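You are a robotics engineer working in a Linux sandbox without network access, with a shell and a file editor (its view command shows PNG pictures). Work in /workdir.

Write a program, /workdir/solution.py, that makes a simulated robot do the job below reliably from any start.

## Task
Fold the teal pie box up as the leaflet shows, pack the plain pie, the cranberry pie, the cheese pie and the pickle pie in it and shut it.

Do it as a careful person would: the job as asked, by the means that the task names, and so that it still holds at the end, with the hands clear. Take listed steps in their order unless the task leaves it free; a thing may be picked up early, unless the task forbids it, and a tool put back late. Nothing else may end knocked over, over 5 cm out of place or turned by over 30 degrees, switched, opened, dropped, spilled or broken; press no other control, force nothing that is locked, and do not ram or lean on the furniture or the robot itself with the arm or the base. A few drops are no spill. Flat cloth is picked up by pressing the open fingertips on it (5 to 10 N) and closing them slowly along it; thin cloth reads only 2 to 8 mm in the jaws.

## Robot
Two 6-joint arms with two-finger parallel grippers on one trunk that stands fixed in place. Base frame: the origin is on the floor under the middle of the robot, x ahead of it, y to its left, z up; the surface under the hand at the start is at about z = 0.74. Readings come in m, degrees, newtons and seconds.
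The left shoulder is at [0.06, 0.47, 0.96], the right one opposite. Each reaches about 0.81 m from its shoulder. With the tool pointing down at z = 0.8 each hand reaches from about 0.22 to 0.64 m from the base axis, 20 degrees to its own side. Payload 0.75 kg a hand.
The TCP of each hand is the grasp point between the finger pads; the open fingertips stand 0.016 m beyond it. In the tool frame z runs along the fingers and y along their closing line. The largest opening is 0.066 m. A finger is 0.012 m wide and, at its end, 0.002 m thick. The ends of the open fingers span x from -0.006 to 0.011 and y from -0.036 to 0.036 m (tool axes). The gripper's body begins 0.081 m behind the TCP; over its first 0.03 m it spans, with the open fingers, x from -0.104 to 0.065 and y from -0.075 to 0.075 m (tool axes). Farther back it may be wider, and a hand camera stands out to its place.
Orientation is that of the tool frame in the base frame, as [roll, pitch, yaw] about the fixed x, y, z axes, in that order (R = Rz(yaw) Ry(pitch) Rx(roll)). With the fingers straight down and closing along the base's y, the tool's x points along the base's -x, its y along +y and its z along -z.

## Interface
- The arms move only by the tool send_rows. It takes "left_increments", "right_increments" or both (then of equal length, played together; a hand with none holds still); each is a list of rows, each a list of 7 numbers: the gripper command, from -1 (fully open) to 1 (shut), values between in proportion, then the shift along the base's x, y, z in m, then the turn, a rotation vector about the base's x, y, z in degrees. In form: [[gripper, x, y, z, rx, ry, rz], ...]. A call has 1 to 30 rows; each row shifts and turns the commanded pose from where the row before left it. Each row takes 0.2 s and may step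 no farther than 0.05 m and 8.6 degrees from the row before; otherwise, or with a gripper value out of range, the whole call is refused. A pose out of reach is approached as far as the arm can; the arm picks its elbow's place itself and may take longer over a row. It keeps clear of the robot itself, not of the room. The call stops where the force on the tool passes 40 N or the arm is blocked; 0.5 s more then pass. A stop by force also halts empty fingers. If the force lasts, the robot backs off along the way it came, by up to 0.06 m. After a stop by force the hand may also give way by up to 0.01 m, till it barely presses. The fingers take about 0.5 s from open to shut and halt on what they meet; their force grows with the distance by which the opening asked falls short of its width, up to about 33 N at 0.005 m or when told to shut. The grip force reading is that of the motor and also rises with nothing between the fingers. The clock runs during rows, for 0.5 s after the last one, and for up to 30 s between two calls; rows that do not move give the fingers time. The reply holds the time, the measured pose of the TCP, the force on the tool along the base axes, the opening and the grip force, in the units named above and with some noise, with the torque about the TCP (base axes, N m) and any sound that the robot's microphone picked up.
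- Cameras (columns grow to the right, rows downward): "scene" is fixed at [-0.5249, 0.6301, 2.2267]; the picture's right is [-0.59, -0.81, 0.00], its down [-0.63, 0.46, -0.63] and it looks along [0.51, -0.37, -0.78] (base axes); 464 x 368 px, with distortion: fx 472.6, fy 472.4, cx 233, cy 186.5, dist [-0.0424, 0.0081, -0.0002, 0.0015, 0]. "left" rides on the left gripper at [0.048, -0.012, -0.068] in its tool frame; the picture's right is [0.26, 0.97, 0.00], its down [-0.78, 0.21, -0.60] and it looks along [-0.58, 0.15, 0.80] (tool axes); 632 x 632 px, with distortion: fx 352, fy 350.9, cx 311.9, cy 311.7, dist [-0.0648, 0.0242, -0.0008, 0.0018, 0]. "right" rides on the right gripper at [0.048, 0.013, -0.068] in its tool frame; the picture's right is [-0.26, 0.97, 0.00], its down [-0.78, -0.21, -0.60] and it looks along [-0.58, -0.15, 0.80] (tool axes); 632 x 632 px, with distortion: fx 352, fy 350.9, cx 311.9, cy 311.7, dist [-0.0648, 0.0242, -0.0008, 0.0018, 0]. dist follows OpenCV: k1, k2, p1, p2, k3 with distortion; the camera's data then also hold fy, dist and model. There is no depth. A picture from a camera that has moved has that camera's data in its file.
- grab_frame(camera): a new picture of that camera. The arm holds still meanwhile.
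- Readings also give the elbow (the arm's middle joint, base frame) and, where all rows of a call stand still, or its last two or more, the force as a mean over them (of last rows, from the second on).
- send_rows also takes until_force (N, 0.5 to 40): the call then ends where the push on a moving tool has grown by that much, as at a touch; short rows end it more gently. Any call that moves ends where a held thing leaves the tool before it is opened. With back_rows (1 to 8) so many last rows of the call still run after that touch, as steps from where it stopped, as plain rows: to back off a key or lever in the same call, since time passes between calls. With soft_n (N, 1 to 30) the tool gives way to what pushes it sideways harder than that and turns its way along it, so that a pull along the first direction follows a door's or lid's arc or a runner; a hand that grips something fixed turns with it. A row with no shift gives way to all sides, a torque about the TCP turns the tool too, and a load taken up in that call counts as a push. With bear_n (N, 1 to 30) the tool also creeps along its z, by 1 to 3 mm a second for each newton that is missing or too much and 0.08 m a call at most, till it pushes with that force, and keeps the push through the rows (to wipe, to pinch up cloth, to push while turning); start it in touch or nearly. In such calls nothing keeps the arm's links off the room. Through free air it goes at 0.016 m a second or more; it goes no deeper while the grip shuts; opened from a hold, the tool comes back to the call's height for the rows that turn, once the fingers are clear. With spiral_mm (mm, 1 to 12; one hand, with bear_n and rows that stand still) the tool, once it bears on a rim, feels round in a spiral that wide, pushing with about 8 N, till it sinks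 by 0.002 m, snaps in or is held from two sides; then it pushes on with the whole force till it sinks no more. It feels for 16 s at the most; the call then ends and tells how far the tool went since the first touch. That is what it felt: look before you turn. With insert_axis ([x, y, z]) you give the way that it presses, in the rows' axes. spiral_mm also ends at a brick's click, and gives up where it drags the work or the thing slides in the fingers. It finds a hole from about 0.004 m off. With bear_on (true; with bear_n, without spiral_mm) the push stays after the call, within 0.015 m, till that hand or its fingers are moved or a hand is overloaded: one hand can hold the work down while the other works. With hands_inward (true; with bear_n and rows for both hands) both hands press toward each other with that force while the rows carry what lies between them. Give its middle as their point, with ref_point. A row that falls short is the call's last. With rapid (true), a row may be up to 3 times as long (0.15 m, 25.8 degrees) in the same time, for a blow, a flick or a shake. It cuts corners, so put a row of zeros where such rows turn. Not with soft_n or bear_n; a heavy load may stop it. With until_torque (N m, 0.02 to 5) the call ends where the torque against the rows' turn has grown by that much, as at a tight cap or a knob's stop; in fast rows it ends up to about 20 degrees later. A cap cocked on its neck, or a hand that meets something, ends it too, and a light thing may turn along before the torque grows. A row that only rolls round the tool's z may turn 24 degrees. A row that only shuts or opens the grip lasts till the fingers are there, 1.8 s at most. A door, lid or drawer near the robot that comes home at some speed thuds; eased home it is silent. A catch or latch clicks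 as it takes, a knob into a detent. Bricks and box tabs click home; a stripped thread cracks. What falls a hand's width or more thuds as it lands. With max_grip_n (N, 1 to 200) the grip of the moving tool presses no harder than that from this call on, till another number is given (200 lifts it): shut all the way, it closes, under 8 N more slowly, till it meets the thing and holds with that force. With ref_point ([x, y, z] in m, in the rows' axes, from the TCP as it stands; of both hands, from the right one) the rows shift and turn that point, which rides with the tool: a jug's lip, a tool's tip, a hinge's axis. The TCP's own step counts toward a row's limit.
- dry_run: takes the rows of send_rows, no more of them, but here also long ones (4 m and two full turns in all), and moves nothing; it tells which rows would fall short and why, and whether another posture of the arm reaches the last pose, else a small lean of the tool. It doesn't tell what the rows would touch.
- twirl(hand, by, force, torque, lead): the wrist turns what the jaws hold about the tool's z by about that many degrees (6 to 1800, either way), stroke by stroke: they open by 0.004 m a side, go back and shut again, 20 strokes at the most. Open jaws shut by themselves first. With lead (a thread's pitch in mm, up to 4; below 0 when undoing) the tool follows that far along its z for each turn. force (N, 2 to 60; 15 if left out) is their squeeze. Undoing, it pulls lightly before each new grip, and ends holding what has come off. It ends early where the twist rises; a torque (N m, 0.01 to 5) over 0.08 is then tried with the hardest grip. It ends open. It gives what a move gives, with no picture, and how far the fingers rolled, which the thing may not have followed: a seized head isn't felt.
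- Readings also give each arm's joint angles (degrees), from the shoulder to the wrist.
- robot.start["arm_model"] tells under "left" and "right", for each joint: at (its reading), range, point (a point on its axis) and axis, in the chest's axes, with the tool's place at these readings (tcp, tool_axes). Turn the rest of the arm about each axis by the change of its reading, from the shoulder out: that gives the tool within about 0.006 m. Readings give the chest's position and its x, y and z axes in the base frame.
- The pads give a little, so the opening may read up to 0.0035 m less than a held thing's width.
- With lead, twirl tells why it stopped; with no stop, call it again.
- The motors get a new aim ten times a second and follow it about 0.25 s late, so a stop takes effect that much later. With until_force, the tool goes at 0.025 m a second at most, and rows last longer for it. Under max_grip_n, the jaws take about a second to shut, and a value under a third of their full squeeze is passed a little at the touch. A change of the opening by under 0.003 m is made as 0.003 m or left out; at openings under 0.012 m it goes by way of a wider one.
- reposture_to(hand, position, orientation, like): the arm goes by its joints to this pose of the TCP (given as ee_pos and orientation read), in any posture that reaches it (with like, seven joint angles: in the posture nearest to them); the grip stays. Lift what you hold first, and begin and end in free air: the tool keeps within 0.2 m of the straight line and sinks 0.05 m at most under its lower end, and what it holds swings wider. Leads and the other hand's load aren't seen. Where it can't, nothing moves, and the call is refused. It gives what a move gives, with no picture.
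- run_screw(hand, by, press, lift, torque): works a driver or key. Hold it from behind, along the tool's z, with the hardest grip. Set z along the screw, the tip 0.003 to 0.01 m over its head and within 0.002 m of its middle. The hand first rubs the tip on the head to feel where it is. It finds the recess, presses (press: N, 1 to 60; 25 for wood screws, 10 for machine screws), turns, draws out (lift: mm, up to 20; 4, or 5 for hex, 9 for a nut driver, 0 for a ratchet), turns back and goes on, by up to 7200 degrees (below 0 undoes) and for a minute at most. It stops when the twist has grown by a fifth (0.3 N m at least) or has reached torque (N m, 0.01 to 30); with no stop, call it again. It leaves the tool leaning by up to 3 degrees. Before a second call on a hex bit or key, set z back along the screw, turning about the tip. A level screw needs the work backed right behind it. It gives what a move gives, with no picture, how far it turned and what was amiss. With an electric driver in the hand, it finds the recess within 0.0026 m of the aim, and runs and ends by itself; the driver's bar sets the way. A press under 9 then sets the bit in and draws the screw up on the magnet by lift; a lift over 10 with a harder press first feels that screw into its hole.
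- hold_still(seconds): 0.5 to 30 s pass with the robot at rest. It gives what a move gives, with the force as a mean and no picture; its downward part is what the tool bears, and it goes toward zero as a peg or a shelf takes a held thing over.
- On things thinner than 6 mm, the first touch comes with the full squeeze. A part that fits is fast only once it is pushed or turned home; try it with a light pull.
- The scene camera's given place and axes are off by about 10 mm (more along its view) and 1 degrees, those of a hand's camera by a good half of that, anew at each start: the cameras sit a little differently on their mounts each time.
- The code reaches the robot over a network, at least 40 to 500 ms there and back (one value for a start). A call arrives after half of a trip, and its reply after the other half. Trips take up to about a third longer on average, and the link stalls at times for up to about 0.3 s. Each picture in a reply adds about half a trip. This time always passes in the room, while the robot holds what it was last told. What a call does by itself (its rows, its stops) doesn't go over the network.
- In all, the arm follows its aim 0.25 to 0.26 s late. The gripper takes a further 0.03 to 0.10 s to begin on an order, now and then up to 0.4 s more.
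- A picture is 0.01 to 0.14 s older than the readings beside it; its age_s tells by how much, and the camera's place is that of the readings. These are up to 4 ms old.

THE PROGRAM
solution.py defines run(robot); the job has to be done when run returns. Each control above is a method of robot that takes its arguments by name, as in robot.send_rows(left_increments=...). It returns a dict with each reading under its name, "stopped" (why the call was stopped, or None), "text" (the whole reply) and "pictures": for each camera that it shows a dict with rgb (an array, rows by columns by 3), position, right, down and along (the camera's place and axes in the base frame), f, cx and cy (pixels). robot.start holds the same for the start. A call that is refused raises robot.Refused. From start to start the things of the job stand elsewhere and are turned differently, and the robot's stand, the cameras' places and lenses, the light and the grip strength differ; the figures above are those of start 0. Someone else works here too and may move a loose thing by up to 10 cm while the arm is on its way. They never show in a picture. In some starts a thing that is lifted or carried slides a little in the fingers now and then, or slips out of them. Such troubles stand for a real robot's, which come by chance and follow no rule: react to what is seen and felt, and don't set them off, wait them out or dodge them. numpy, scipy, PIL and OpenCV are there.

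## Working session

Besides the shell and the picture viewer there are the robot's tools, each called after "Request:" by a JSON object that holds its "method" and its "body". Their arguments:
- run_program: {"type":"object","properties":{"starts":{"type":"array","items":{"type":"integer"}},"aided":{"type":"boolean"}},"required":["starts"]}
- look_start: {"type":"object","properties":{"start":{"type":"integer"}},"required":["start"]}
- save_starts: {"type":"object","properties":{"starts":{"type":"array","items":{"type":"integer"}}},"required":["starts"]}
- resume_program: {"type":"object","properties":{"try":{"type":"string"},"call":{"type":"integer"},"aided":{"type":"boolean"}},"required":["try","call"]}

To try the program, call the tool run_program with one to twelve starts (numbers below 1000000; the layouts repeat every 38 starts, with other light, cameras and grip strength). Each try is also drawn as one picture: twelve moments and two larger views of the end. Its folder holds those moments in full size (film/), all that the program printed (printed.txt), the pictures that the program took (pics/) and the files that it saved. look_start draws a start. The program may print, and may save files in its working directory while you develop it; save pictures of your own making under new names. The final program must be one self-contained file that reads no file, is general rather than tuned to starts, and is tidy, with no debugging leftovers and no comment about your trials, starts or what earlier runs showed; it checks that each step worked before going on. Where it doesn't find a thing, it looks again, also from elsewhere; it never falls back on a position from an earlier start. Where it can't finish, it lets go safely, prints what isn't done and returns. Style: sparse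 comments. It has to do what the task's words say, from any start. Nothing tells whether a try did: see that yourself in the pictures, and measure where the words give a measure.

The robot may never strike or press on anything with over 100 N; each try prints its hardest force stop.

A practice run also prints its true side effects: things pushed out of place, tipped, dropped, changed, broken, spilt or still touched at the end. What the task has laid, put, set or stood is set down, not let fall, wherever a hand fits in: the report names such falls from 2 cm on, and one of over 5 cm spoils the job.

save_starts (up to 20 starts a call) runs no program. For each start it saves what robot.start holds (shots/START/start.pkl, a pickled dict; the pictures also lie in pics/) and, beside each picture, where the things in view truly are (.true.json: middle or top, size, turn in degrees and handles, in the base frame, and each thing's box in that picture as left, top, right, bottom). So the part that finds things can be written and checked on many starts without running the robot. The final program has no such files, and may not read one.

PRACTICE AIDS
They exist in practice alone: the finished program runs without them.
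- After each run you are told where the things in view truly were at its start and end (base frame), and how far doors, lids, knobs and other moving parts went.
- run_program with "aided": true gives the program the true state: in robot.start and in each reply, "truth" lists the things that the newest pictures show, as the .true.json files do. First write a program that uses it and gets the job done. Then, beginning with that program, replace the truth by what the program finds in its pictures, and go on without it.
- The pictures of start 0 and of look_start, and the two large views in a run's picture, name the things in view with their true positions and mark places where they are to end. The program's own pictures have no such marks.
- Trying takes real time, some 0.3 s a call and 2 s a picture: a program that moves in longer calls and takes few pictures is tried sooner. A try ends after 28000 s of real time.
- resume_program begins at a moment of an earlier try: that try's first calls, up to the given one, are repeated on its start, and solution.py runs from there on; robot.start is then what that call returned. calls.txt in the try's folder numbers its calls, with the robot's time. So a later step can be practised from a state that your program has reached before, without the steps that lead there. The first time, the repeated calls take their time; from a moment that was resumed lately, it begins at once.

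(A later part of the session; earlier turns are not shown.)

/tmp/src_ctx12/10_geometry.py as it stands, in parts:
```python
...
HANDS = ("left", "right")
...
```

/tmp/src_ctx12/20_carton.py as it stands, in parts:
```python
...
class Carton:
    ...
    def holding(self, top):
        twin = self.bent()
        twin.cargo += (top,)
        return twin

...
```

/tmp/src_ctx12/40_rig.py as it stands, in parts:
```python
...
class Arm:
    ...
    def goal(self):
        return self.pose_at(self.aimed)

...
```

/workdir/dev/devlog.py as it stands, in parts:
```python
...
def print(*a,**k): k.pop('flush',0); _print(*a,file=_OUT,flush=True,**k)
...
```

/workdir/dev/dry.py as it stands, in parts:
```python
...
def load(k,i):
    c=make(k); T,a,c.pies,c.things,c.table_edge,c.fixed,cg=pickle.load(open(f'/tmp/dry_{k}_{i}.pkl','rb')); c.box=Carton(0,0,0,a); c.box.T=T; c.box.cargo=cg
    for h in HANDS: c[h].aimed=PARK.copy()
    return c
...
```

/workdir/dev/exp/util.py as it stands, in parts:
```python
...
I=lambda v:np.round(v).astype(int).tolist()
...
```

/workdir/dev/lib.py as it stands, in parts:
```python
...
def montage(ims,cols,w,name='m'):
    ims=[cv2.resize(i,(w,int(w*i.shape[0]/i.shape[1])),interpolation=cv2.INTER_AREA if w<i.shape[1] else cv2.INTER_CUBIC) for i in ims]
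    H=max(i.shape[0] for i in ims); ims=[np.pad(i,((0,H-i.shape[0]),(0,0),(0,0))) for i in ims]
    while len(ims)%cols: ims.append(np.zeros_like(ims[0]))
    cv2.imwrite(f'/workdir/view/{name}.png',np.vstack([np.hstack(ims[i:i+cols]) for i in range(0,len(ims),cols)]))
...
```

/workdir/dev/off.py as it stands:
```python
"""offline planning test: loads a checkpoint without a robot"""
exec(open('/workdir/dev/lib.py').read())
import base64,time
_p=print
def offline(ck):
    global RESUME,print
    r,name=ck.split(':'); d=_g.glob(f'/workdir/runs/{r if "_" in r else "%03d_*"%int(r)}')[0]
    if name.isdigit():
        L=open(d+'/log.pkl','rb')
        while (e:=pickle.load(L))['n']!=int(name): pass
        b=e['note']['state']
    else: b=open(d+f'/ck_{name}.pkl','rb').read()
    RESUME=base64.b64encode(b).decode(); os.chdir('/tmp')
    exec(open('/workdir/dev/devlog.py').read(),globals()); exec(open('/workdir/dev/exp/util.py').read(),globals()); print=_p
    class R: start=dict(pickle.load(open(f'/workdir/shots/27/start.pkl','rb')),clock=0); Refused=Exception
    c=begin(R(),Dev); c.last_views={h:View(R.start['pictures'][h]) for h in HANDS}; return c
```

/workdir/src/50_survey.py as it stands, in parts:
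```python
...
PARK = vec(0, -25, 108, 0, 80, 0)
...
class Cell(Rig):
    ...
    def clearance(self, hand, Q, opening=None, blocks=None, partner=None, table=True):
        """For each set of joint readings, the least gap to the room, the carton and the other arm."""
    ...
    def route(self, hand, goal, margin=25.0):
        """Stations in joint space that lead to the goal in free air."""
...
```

```bash
cd /workdir && for s in 25 26 2 4 6 7 10 13 28; do python3 dev/p.py 76 $s | grep -E "####|! |RECOVER|FAILED|END|DONE|astray" | grep -v "held thing" | cut -c1-170; done
```

```text
#### 076_start25
204 SEE l [354,259] 165 side+=92/87! || side-=87 side+=87 fear+=-13 box=346,258,166
261 SEE l [372,215] 1 fear+=83/77! || side+=86 box=367,216,2
342 SEE l [389,41] -7 side+=88/82! || side-=80 box=380,45,-6
380 SEE r [359,64] -8 front=54/53 ridge=41/37! inner=3/8! || side-=87 side+=87 fear+=85
400 ! heard: click,click
457 SEE l [357,60] -7 front=85/90! back=1/0 lid=10/nan flap=2/1 || box=350,61,-7
596 astray the plain pie is not where it was
596 RECOVER Astray: the plain pie is not where it was
715 SEE r [340,-1] 0 back=91/90 lid=89/92 flap=73/88! bear-=78/90! || bear-=90 wing-=100 box=333,-1,1
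715 DONE
718 END box=333,-1,1 real 2576
#### 076_start26
200 ! stopped in row 8 (left hand): the force on the tool passed its limit at 40 N 
200 RECOVER Astray: stopped in row 8 (left hand): the force on the tool passed its limit at 40 N 
279 SEE l [414,70] -164 front=47/50 ridge=6/1! inner=4/1 || fear-=80 fear+=83
328 ! heard: click,click
453 SEE l [385,37] 1 front=83/90! back=1/-0 lid=12/13 flap=-0/1
667 SEE r [343,-5] -1 back=91/90 lid=90/92 flap=73/88! bear-=79/90! || bear-=90 box=340,-10,-1
667 DONE
673 END box=340,-10,-1 real 2683
#### 076_start2
121 SEE r [448,63] 32 side+=93/88! side-=0/0 fear-=1/nan bear-=-1/0
275 ! stopped in row 2 (right hand): the force on the tool passed its limit at 40 N 
275 RECOVER Astray: stopped in row 2 (right hand): the force on the tool passed its limit at 40 N 
290 SEE l [377,102] -7 front=82/53! ridge=3/42! inner=-0/2 bear+=-14/-21! bear-=-24/-28! || side-=86 side+=86 fear-=84 fear+=84 box=376,119,-8
300 SEE l [387,42] -7 front=77/52! || side-=87 fear-=85 front=52 box=383,41,-7
328 SEE r [384,32] -7 front=68/53! ridge=43/51! inner=5/13! || side-=91 side+=89 fear-=88 fear+=87 box=383,42,-7
367 ! heard: click,click
648 SEE r [344,-7] 0 back=90/90 lid=92/92 flap=58/88! bear-=81/90! || bear-=90
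648 DONE
651 END box=340,-9,0 real 2590
#### 076_start4
67 ! stopped in row 3 (right hand): the force on the tool passed its limit at 40 N 
67 RECOVER Astray: stopped in row 3 (right hand): the force on the tool passed its limit at 40 N 
169 SEE r [382,137] 24 side-=40/34! fear-=0/0 bear-=3/0
335 ! heard: click,click
503 SEE l [326,40] -1 bear-=86/81! || box=317,39,-1
612 SEE r [324,35] 1 back=84/90! lid=100/92! flap=61/88! bear+=83/90! || bear+=90 box=318,31,0
612 DONE
616 END box=318,31,0 real 2434
#### 076_start6
88 ! stopped in row 2 (right hand): the force on the tool passed its limit at 53 N 
88 RECOVER Astray: stopped in row 2 (right hand): the force on the tool passed its limit at 53 N 
180 ! stopped in row 2 (right hand): the force on the tool passed its limit at 40 N 
180 RECOVER Astray: stopped in row 2 (right hand): the force on the tool passed its limit at 40 N 
408 ! stopped in row 2 (left hand): the force on the tool passed its limit at 40 N 
408 RECOVER Astray: stopped in row 2 (left hand): the force on the tool passed its limit at 40 N 
423 SEE l [389,39] -7 front=54/53 ridge=75/56! inner=4/27! fear+=93/87! fear-=95/87! || side-=89 side+=90 fear-=87 fear+=87 box=385,41,-7
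445 ! heard: click,click
448 SEE r [390,43] -7 front=85/90! || side-=90 fear-=90 box=384,41,-6
763 SEE r [342,-8] 0 back=88/90 lid=92/92 flap=63/88! bear-=79/90! || bear-=90 box=336,-9,0
763 DONE
771 END box=336,-9,0 real 2892
#### 076_start7
60 ! stopped in row 2 (right hand): the force on the tool passed its limit at 40 N 
60 RECOVER Astray: stopped in row 2 (right hand): the force on the tool passed its limit at 40 N 
181 ! stopped in row 3 (left hand): the force on the tool passed its limit at 40 N 
181 RECOVER Astray: stopped in row 3 (left hand): the force on the tool passed its limit at 40 N 
231 ! stopped in row 4 (right hand): the force on the tool passed its limit at 40 N 
231 RECOVER Astray: stopped in row 4 (right hand): the force on the tool passed its limit at 40 N 
241 SEE l [332,225] 34 side-=33/30 fear-=1/0 bear-=18/-2! || box=325,224,33
264 SEE r [335,225] 34 side-=33/33 fear-=0/0 bear-=8/-2! || box=326,225,33
275 ! stopped in row 3 (right hand): the force on the tool passed its limit at 40 N 
275 RECOVER Astray: stopped in row 3 (right hand): the force on the tool passed its limit at 40 N 
286 SEE l [339,229] 34 side-=36/33 fear-=1/0 bear-=18/-1! || box=331,229,34
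410 SEE r [371,46] -7 front=49/50 ridge=6/1! inner=-2/1 || fear-=82 fear+=80
439 SEE r [371,45] -7 front=54/53 ridge=41/38 inner=-1/4! || side-=86 side+=86 fear-=84 fear+=84 box=363,45,-7
462 ! heard: click,click
514 SEE l [371,45] -7 front=81/90! back=0/0 lid=11/11 flap=-0/1 || bear-=82
734 SEE r [342,-4] -1 back=90/90 lid=90/92 flap=70/88! bear-=80/90! || bear-=90 box=332,-6,-2
734 DONE
739 END box=332,-6,-2 real 3118
#### 076_start10
264 ! heard: click,click
548 SEE r [341,-4] 0 back=90/90 lid=90/92 flap=60/88! bear-=80/90! || bear-=90 box=338,-6,0
548 DONE
554 END box=338,-6,0 real 2109
#### 076_start13
103 RECOVER Astray: no free way for the right arm
132 ! stopped in row 4 (left hand): the force on the tool passed its limit at 40 N 
132 RECOVER Astray: stopped in row 4 (left hand): the force on the tool passed its limit at 40 N 
328 ! heard: click,click
598 SEE r [327,12] 0 back=90/90 lid=91/93 flap=66/88! bear-=81/90! || bear-=90 wing-=95 box=320,8,-1
598 DONE
604 END box=320,8,-1 real 2383
#### 076_start28
196 SEE r [438,146] 37 side+=100/95! side-=2/2 fear-=0/0 bear-=-0/0 || box=440,146,36
403 ! heard: click,click
418 ! stopped in row 8 (right hand): the force on the tool passed its limit at 40 N 
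418 RECOVER Astray: stopped in row 8 (right hand): the force on the tool passed its limit at 40 N 
427 SEE l [350,58] 0 front=79/90! bear+=44/45
629 SEE l [307,41] 7 ridge=75/80! || box=311,44,8
744 SEE r [315,35] 8 back=88/87 lid=93/95 flap=69/85! side+=95/90! bear-=81/89! || bear-=89 box=316,36,8
744 DONE
748 END box=316,36,8 real 2748
```

```bash
cd /workdir && cat > /tmp/t9.py <<'E'
exec(open('/workdir/dev/off.py').read())
for ck in ('076_start22:117','076_start17:96','076_start13:103'):
    c=offline(ck)
    L=open('/workdir/runs/'+ck.split(':')[0]+'/log.pkl','rb')
    while (e:=pickle.load(L))['n']!=int(ck.split(':')[1]): pass
    print(ck,e['name'],c.holding.keys())
    for h in HANDS: print(h,np.round(c[h].aimed),I(c[h].goal[:3,3]),c.clearance(h,c[h].aimed),c.clearance(h,c[h].aimed,blocks=[],table=False),c.clearance(h,c[h].aimed,partner=PARK))
    for h in HANDS:
        t=time.time()
        try: print(h,len(c.route(h,PARK)),time.time()-t)
        except Astray as e: print(e,time.time()-t)
E
python3 /tmp/t9.py; cat > /tmp/t10.py <<'E'
exec(open('/workdir/dev/lib.py').read())
ims=[]
for f in sorted(_g.glob('/workdir/runs/076_start30/pics/*.png'))[:16]:
    im=cv2.imread(f); cv2.putText(im,os.path.basename(f),(5,30),0,1,(0,255,255),2); ims.append(im)
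montage(ims,6,300,'m')
E
python3 /tmp/t10.py
```

```text
076_start22:117 send_rows dict_keys([])
left [-50.  41.  58.  10.  91. 129.] [405, 111, 903] [18.7] [18.7] [95.6]
right [  69.   52.   63.   -8.   30. -161.] [299, 145, 802] [18.7] [18.7] [28.9]
left 1 0.03984379768371582
no free way for the right arm 7.315403938293457
076_start17:96 send_rows dict_keys([])
left [-52.  50.  44.  14.  94. 128.] [428, 77, 907] [15.1] [15.1] [98.]
right [  72.   53.   62.  -28.   34. -135.] [315, 130, 803] [13.6] [13.6] [13.6]
left 1 0.04037070274353027
no free way for the right arm 5.13753342628479
076_start13:103 send_rows dict_keys([])
left [-47.  38.  61.   4.  88. 160.] [418, 117, 913] [22.7] [22.7] [108.7]
right [ 66.  54.  61.  22.  38. 140.] [284, 146, 803] [22.7] [22.7] [33.1]
left 1 0.05337262153625488
no free way for the right arm 6.554504632949829
```

View /workdir/view/m.png

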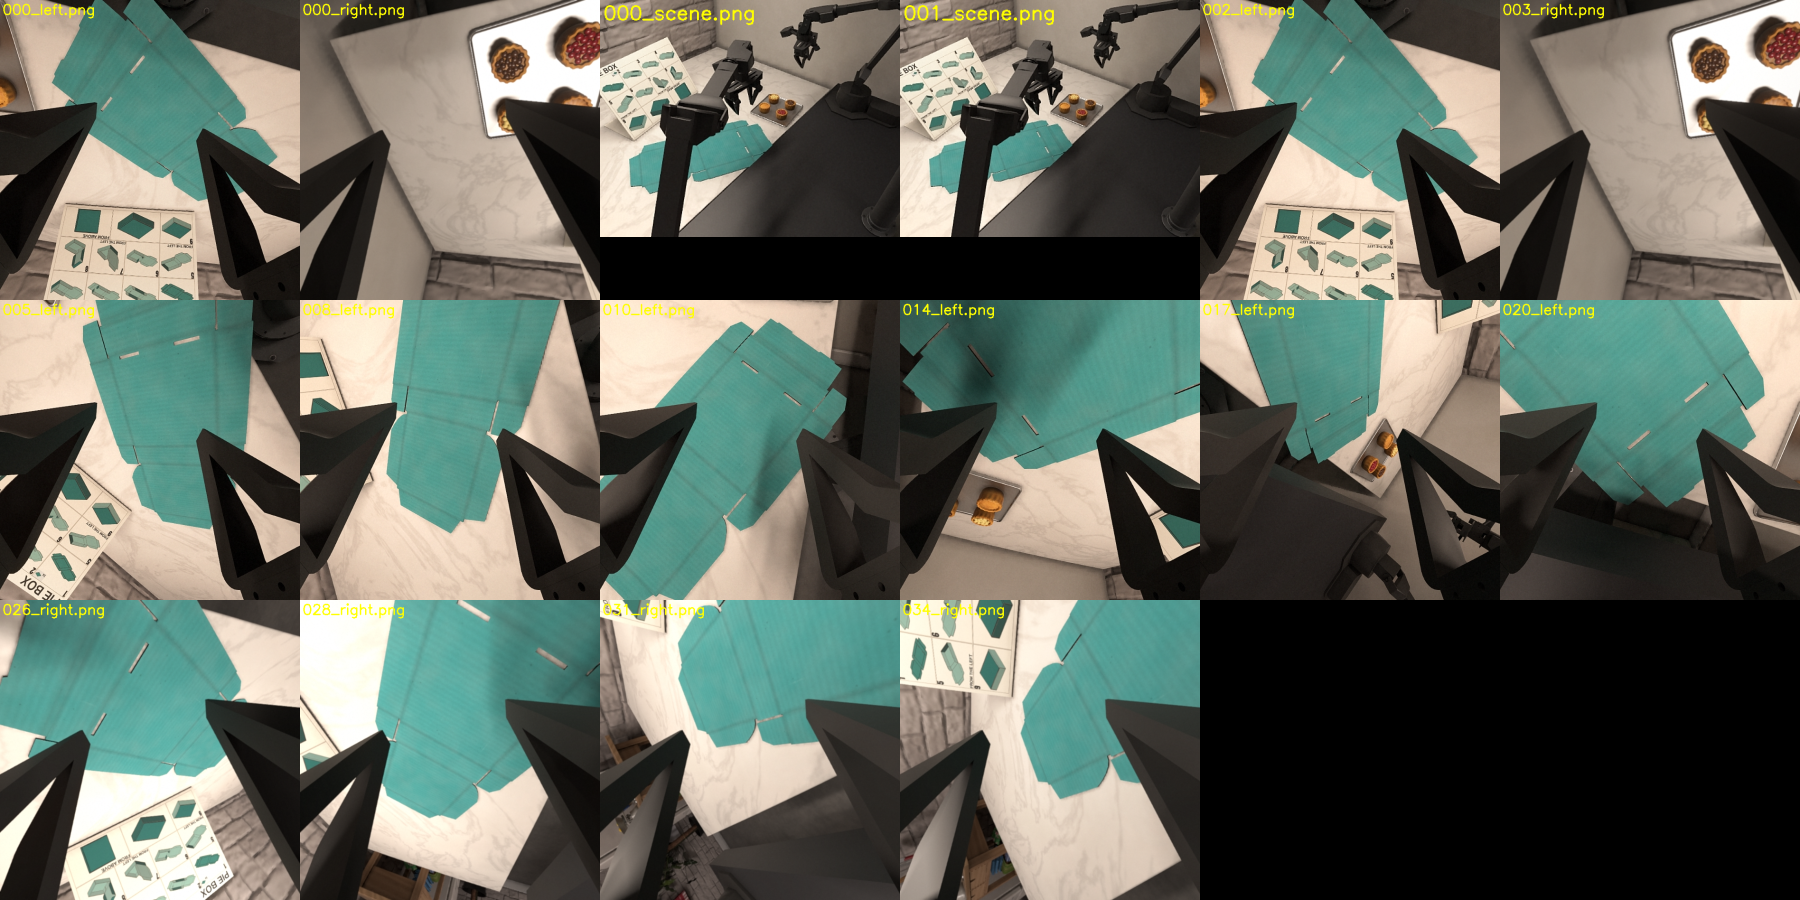

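```bash
cd /workdir && wc -l src/*.py && cat src/50_survey.py
```

```text
   156 src/10_geometry.py
   124 src/20_carton.py
   204 src/30_vision.py
   111 src/35_find.py
   134 src/36_things.py
   111 src/38_room.py
   265 src/40_rig.py
   217 src/50_survey.py
    62 src/55_watch.py
   434 src/60_stroke.py
   303 src/70_fold.py
    75 src/75_lid.py
   101 src/77_pies.py
    95 src/80_close.py
   185 src/90_job.py
  2577 total
# ---------------------------------------------------------------- getting about

PARK = vec(0, -25, 108, 0, 80, 0)
ORIENTATIONS = np.array([aim(slant(heading, tilt), vec(cos(spin), sin(spin), 0)) for tilt in range(0, 57, 7)
                         for heading in np.linspace(0, 360, 1 + int(45 * sin(tilt)), endpoint=False)
                         for spin in range(0, 360, 12)])
PIE_SPOTS = [vec(x, y, PIE_TOP) for y in (-260, -420, -100, 450, 150) for x in (400, 280, 520)]
SIGHT = unit(vec(-0.3, 0, 0.95))  # the middle of what a hand's camera sees past its fingers, in the tool frame


class Cell(Rig):
    """The arms and what they know of the room."""

    def __init__(self, robot):
        super().__init__(robot)
        self.random = np.random.default_rng(0)
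        self.box, self.things, self.pies, self.table_edge = None, [], {}, 0.0

    @property
    def fixtures(self):
        return [PLATFORM] + self.things + [pie_block(top) for top in self.pies.values()]

    def other(self, hand):
        return HANDS[hand == "left"]

    def clearance(self, hand, Q, opening=None, blocks=None, partner=None, table=True):
        """For each set of joint readings, the least gap to the room, the carton and the other arm."""
        arm, mate = self[hand], self[self.other(hand)]
        Q = np.atleast_2d(Q)
        opening = arm.grip if opening is None else opening
        P, radius = body(hand, Q + arm.error_at(Q[len(Q) // 2]), opening)
        blocks = self.fixtures + panel_blocks(self.box) if blocks is None else blocks
        q = mate.aimed if partner is None else partner
        others, other_radius = body(mate.hand, q + mate.error_at(q), mate.grip)
        gap = np.minimum(gap_to_blocks(P[:, 2:], radius[2:], blocks), P[:, 2:, 2] - radius[2:] - table * TABLE).min(1)
        return np.min([gap, gap_between(P, radius, others[0], other_radius).min(1) - 15, gap_to_self(hand, Q, opening)], 0)

    def route(self, hand, goal, margin=25.0):
        """Stations in joint space that lead to the goal in free air."""
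        start = self[hand].aimed
        ends = self.clearance(hand, [start, goal])
        tcp = chains(hand, [start, goal])[:, 6, :3, 3]

        def free(a, b):
            Q = np.linspace(a, b, int(np.abs(b - a).max() / 1.5) + 3)
            away = np.linalg.norm(chains(hand, Q)[:, 6, None, :3, 3] - tcp, axis=-1)
            need = np.minimum(margin, (ends - 2 + 0.15 * away).min(1))
            return all((self.clearance(hand, Q[k::3]) >= need[k::3]).all() for k in range(3))

        if free(start, goal):
            return [goal]
        arm = self[hand]
        trees = [[(start, [start])], [(goal, [goal])]]
        for attempt in range(400):
            grown, rest = trees[attempt % 2], trees[1 - attempt % 2]
            q, path = grown[self.random.integers(len(grown))]
            lift = self.random.normal([0, 0, 50], [20, 20, 30] if attempt < 40 else 50)
            if attempt < 12 or self.random.random() < 0.6:
                new = arm.joints_for(pose(lift) @ arm.pose_at(q) @ pose(-Z * self.random.uniform(0, 60)), q)
            else:
                new = q + (PARK - q) * self.random.random(6) * 0.6
            if joint_margin(new) < min(1, joint_margin(q)) or not free(q, new):
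                continue
            grown.append((new, path + [new]))
            for q, tail in sorted(rest, key=lambda node: np.abs(node[0] - new).max())[:2]:
                if free(new, q):
                    path = (path + [new] + tail[::-1])[::-1 if attempt % 2 else 1]
                    stations, i = [], 0
                    while i < len(path) - 1:
                        i = next((j for j in range(len(path) - 1, i + 1, -1) if free(path[i], path[j])), i + 1)
                        stations.append(path[i])
                    return stations
        raise Astray(f"no free way for the {hand} arm")

    def home_in(self, hand, within=2.5, **options):
        """In free air: closes what gap is left to the hand's goal."""
        arm = self[hand]
        goal = arm.aimed
        for _ in range(3):
            if np.linalg.norm(arm.lag) < within:
                break
            arm.recount()
            self.play({hand: self.swing(hand, [goal])}, **options)

    def go(self, hand, goal, grip=None, margin=25.0):
        self.play({hand: self.swing(hand, self.route(hand, goal, margin), grip)}, max_grip_n=FULL_FORCE)
        self.home_in(hand)

    def park(self, hand):
        self.go(hand, PARK)

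    def vantages(self, hand, target, distance, cost, count=1, margin=35.0):
        """Joint angles from which the hand's camera sees a point, best first by cost(lines of sight) and by the way there."""
        arm, mate, R = self[hand], self[self.other(hand)], ORIENTATIONS
        sights = R @ SIGHT
        eyes = target - sights * distance
        Q = inverses(hand, poses(eyes - R @ arm.mount[:3, 3], R)) - arm.errors[:6]
        costs = cost(sights) + (np.abs(Q - arm.aimed) * [1.3, 1.3, 1, 0.7, 0.8, 0.5]).max(1) / 100
        order = np.argsort(costs)
        order = order[(ease(Q) > 8)[order]]
        others, radius = body(mate.hand, mate.aimed, mate.grip)
        found = []
        for chunk in np.array_split(order, len(order) // 60 + 1)[:25]:
            if len(chunk) == 0 or len(found) >= count:
                break
            line = eyes[chunk, None] + sights[chunk, None] * np.linspace(0, distance - 40, 8)[:, None]
            free = (self.clearance(hand, Q[chunk], MAX_OPEN) > margin) & (gap_between(line, 0, others[0], radius).min(1) > 15)
            for i in chunk[free]:
                if all(sights[i] @ sights[j] < 0.95 for j in found):
                    found.append(i)
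        return list(Q[found[:count]])

    def look_at(self, hand, target, distance, sight=-Z):
        """A picture of a point, seen as nearly along a line of sight as the arm can; None if it cannot."""
        for q in self.vantages(hand, target, distance, lambda sights: 12 * (1 - sights @ unit(sight))):
            self.go(hand, q, MAX_OPEN)
            return self.look(hand)
        return None

    def viewpoints(self, hand, count):
        """Joint angles from which the hand's camera sees the blank, chosen to tell the most about the arm's errors."""
        arm, options = self[hand], []
        outward = atan(*(self.box.T[:3, 3] - SHOULDER[hand])[1::-1])
        for _ in range(4000):
            spin = self.random.uniform(-180, 180)
            R = aim(slant(outward + self.random.normal(0, 70), self.random.uniform(0, 55)), vec(cos(spin), sin(spin), 0))
            sight = R @ SIGHT
            target = self.box.at(self.random.uniform(-50, 50), self.random.uniform(-90, 130), 0)
            T = pose(target - sight * self.random.uniform(190, 330) - R @ arm.mount[:3, 3], R)
            q = inverse(hand, T)
            if sight[2] < -0.6 and joint_margin(q) > 8 and abs(q[5]) < 140 and abs(q[3]) < 80 and q[4] > 20:
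                options.append(q)
            if len(options) >= 150:
                break
        options = np.array(options).reshape(-1, 6)
        options = list(options[self.clearance(hand, options, partner=PARK) > 55])
        effects = []
        for q in options:
            J = np.radians(jacobian(hand, q)) / vec(1, 1, 1, 0.004, 0.004, 0.004)[:, None]
            effects.append(np.c_[J, J[:, 1:5] * gravity_torque(hand, q)])
        cov, chosen = np.diag(ARM_SD ** 2), []
        for _ in range(count):
            gains = [cov @ E.T @ np.linalg.solve(E @ cov @ E.T + np.eye(6), E @ cov) for E in effects]
            weights = sum(E[:3].T @ E[:3] for E in effects)
            best = int(np.argmax([np.trace(G @ weights) * all(q is not p for p in chosen) for G, q in zip(gains, options)]))
            cov = cov - gains[best]
            chosen.append(options[best])
        tour = [arm.aimed]
        while chosen:
            tour.append(chosen.pop(int(np.argmin([np.abs(q - tour[-1]).max() for q in chosen]))))
        return tour[1:]

    def calibrate(self):
        """Finds the blank and, from pictures of it, the errors of both arms. False if it was not made out well enough."""
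        first = {name: self.look(name) for name in ("scene", *HANDS)}
        guess = blank_guesses(sum(table_map(v) for v in first.values()), np.arange(-180, 180, 4.0), 1)[0]
        self.box = Carton(*guess[1:])
        self.things = [block(np.eye(4), (500, -700, 0), (900, 700, 1000))]
        sightings, mounts = [], {}
        for hand in HANDS:
            views = [first[hand]]
            for q in self.viewpoints(hand, 6):
                self.go(hand, q, MAX_OPEN, margin=45)
                views.append(self.look(hand))
                seen = sight_blank(views[-1], self.box.yaw + np.arange(-12, 13, 4.0))
                if seen:
                    relative, _, info = seen
                    sightings.append((hand, self[hand].joints, relative, info["cov"][-6:, -6:]))
            mounts[hand] = fit_mount(hand, views)
            self.go(hand, PARK, margin=45)
        if any(sum(s[0] == hand for s in sightings) < 4 for hand in HANDS):
            return False
        arms, self.box, misses = solve_arms(sightings, mounts, self.box)
        for hand, (errors, mount) in arms.items():
            self[hand].errors, self[hand].mount = errors, mounted(hand, mount)
        return (misses > 12).sum() <= 1

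    def seek_leaflet(self, views):
        """The leaflet's stand as obstacles; a wall behind the blank if it is not made out."""
        for hand in HANDS:
            target = self.box.T[:3, 3] + vec(250, 0, 120)
            views += filter(None, [self.look_at(hand, target, 420, vec(1, -SHOULDER[hand][1] / 2000, -0.9))])
            self.park(hand)
            foot = find_leaflet(views)
            if foot is not None:
                return leaflet_blocks(foot)
        return leaflet_blocks(pose((self.box.outline()[:, 0].max() + 10, self.box.T[1, 3], TABLE)))

    def seek_pies(self, kinds, spots):
        """Looks round the spots until it has found the pies of the given kinds. False if it does not."""
        packed, known = [self.box.at(*top) for top in self.box.cargo], []
        for spot in spots:
            hand = min(HANDS, key=lambda h: np.linalg.norm(SHOULDER[h] - spot) + 150 * (h == "left"))
            self.park(self.other(hand))
            for distance in (350, 280):
                view = self.look_at(hand, spot, distance)
                found = [f for f in find_pies(view, spot) if all(np.linalg.norm(f[0] - top) > 25 for top in packed)] if view else []
                known = found + [k for k in known if all(np.linalg.norm(k[0] - top) > 35 for top, _ in found)]
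                if not found:
                    break
                spot = np.mean([top for top, _ in found], 0)
            if len(known) >= len(kinds):
                pairs = linear_sum_assignment([[unlike[PIES.index(kind)] for _, unlike in known] for kind in kinds])
                self.pies = {kinds[i]: known[j][0] for i, j in zip(*pairs)}
                return True
        return False

    def survey(self):
        if not (self.calibrate() or self.calibrate()):
            raise Trouble("the blank was not found")
        scene = self.look("scene")
        scene.T = fit_carton([scene], self.box, (12.0, 1.2), (0.01, 0.01), reaches=(16, 10, 6, 4, 3, 3))[1][0]
        self.table_edge = min(near_edge(scene), self.box.outline()[:, 0].min())
        self.things = self.seek_leaflet([scene])
        if not self.seek_pies(PIES, PIE_SPOTS):
            raise Trouble("the pies were not found")
        self.things.append(tray_block(np.array(list(self.pies.values()))))
```

```bash
cd /workdir && cat src/35_find.py && cat runs/076_start30/printed.txt | head -40
```

```text
# ---------------------------------------------------------------- finding the fingers and the blank

TIP_X, TIP_Z, TIP_WIDTH, TIP_THICK, MAX_OPEN = 3.1, 16.0, 9.6, 2.6, 66.0
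NOMINAL_MOUNT = {"left": pose((47.3, -12.7, -67.6), rot((-31.15, -23.98, 72.44))),
                 "right": pose((47.3, 12.6, -67.2), rot((-25.66, -33.37, 100.8)))}
MOUNT_SD = vec(4.0, 4.0, 5.5, 0.4, 0.4, 0.4)


def _finger_lines():
    a, b = TIP_X - TIP_WIDTH / 2, TIP_X + TIP_WIDTH / 2
    lines = ((vec(b, 35.35, TIP_Z), vec(0.206, 0.425, -1), np.arange(2, 36, 2.0)),
             (vec(a, 32.73, TIP_Z), vec(-0.362, 0.101, -1), np.arange(2, 50, 2.0)),
             (vec(a, 32.73, TIP_Z), X, np.arange(1.5, 8.6, 0.5)))
    both = [((p + d * k) * [1, s, 1], d * [1, s, 1]) for s in (-1, 1) for p, d, ks in lines for k in ks]
    return np.array([p for p, _ in both]), np.array([d for _, d in both])


FINGER_POINTS, FINGER_WAYS = _finger_lines()


def mounted(hand, d):
    return pose(NOMINAL_MOUNT[hand][:3, 3] + d[:3], rot(d[3:]) @ NOMINAL_MOUNT[hand][:3, :3])


def fit_mount(hand, views):
    """The camera's offset on its hand from the outline of the open fingers, with its information matrix."""
    P = FINGER_POINTS
    core = np.c_[P[:, 0] * 0 + TIP_X, np.sign(P[:, 1]) * (34 + (18 - P[:, 2]) * 0.25), P[:, 2] - 2]
    darkest = np.max([v.grey for v in views], 0)
    view = views[0]

    def outline(d):
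        T = mounted(hand, d)
        u = view.project(P, T)
        n = unit(view.project(P + 0.1 * FINGER_WAYS, T) - u)[:, ::-1] * [1, -1]
        return u, n * np.sign(((u - view.project(core, T)) * n).sum(1))[:, None]

    shade, n = np.log(cv2.GaussianBlur(darkest, (0, 0), 2.5) + 10), outline(np.zeros(6))[1]
    steps = np.arange(-16, 16.1, 1.0)
    shifts = np.stack(np.meshgrid(steps, steps, steps[::2]), -1).reshape(-1, 3)
    u = view.project(P[::3] - shifts[:, None], NOMINAL_MOUNT[hand])
    contrast = np.minimum(sample(shade, u + 3 * n[::3]) - sample(shade, u - 3 * n[::3]), 0.8).mean(1)
    d = np.r_[shifts[contrast.argmax()], 0, 0, 0]
    for reach in (8, 5, 3, 3):
        u, n = outline(d)
        k = np.arange(-reach - 4, reach + 4.01, 0.5)
        g = sample(darkest, u[:, None] + n[:, None] * k[None, :, None])
        rise = (g[:, 9:-7] - g[:, 7:-9]) * (g[:, :-16] < 0.6 * g[:, 16:])
        peak = rise * (rise > 0.6 * rise.max(1, keepdims=True))
        offset = (peak * k[8:-8]).sum(1) / (peak.sum(1) + 1e-6)
        found = (rise.max(1) > 8) & view.inside(u, 10)
        J = np.stack([((outline(d + 0.01 * e)[0] - u) * n).sum(1) / 0.01 for e in np.eye(6)], 1)
        step, scale = np.zeros(6), 0.15 * reach
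        for _ in range(4):
            w = found / (1 + ((offset - J @ step) / scale) ** 2) / (3 * scale) ** 2
            H = J.T @ (J * w[:, None]) + np.diag(MOUNT_SD ** -2.0)
            step = np.linalg.solve(H, J.T @ (w * offset) - d / MOUNT_SD ** 2)
        d = d + step
    if (found & (np.abs(offset - J @ step) < 0.7)).mean() < 0.6:
        return np.zeros(6), np.diag(MOUNT_SD ** -2.0)
    return d, np.linalg.inv(np.linalg.inv(H) + np.diag(vec(0.2, 0.2, 0.4, 0.05, 0.05, 0.05) ** 2))


CELL = 5.0
GRID = np.stack(np.meshgrid(np.arange(-50, 850, CELL), np.arange(-500, 750, CELL), [TABLE + CARD], indexing="ij"), -1)[:, :, 0]


def table_map(view):
    """The table seen from above: 1 where it is teal, -1 where it is bare, 0 where the picture does not tell."""
    u = view.project(GRID)
    seen = view.inside(u) & ((GRID - view.T[:3, 3]) @ view.T[:3, 2] > 30)
    return seen * sample(view.card, u)


def near_edge(view):
    """The least x at which a picture shows the table."""
    seen = (table_map(view)[:, 50:170] != 0).mean(1)
    near = GRID[:, 0, 0] < 380
    return GRID[near & (seen < 0.4 * seen.max()), 0, 0].max(initial=0) + 2 * CELL


def blank_guesses(evidence, yaws, count):
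    """The best places of the flat blank in a table map, as (score, x, y, yaw)."""
    half, found = 76, []
    for yaw in yaws:
        shape = np.zeros((2 * half + 1,) * 2, np.uint8)
        for outline in OUTLINES:
            corners = (outline - [0, 80]) @ rot(Z * yaw)[:2, :2].T / CELL + half
            cv2.fillPoly(shape, [np.round(corners[:, ::-1] * 8).astype(np.int32)], 1, shift=3)
        kernel = 2.0 * shape - cv2.dilate(shape, np.ones((9, 9), np.uint8))
        score = cv2.filter2D(evidence, -1, kernel.astype(np.float32), borderType=cv2.BORDER_CONSTANT)
        i = np.unravel_index(score.argmax(), score.shape)
        found.append((score[i], *(GRID[i] - rot(Z * yaw) @ vec(0, 80, 0))[:2], yaw))
    best = []
    for guess in sorted(found, reverse=True):
        if all(abs(wrap(guess[3] - other[3])) > 20 for other in best):
            best.append(guess)
    return best[:count]


WIDE_SEARCH = (44, 34, 24, 16, 10, 6, 4, 3, 3)


def sight_blank(view, yaws, count=1):
    """The camera's pose relative to the flat blank, with the details of the fit; None if the blank is not made out."""
    fits = []
    for _, x, y, yaw in blank_guesses(table_map(view), yaws, count):
        carton, (T,), info = fit_carton([view], Carton(x, y, yaw), (15.0, 4.0), (0.01, 0.01), reaches=WIDE_SEARCH)
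        fits.append((info["hits"], inv(carton.T) @ T, carton, info))
    hits, relative, carton, info = max(fits, key=lambda f: f[0])
    return (relative, carton, info) if hits > 70 and hits > 0.8 * info["found"] else None
```

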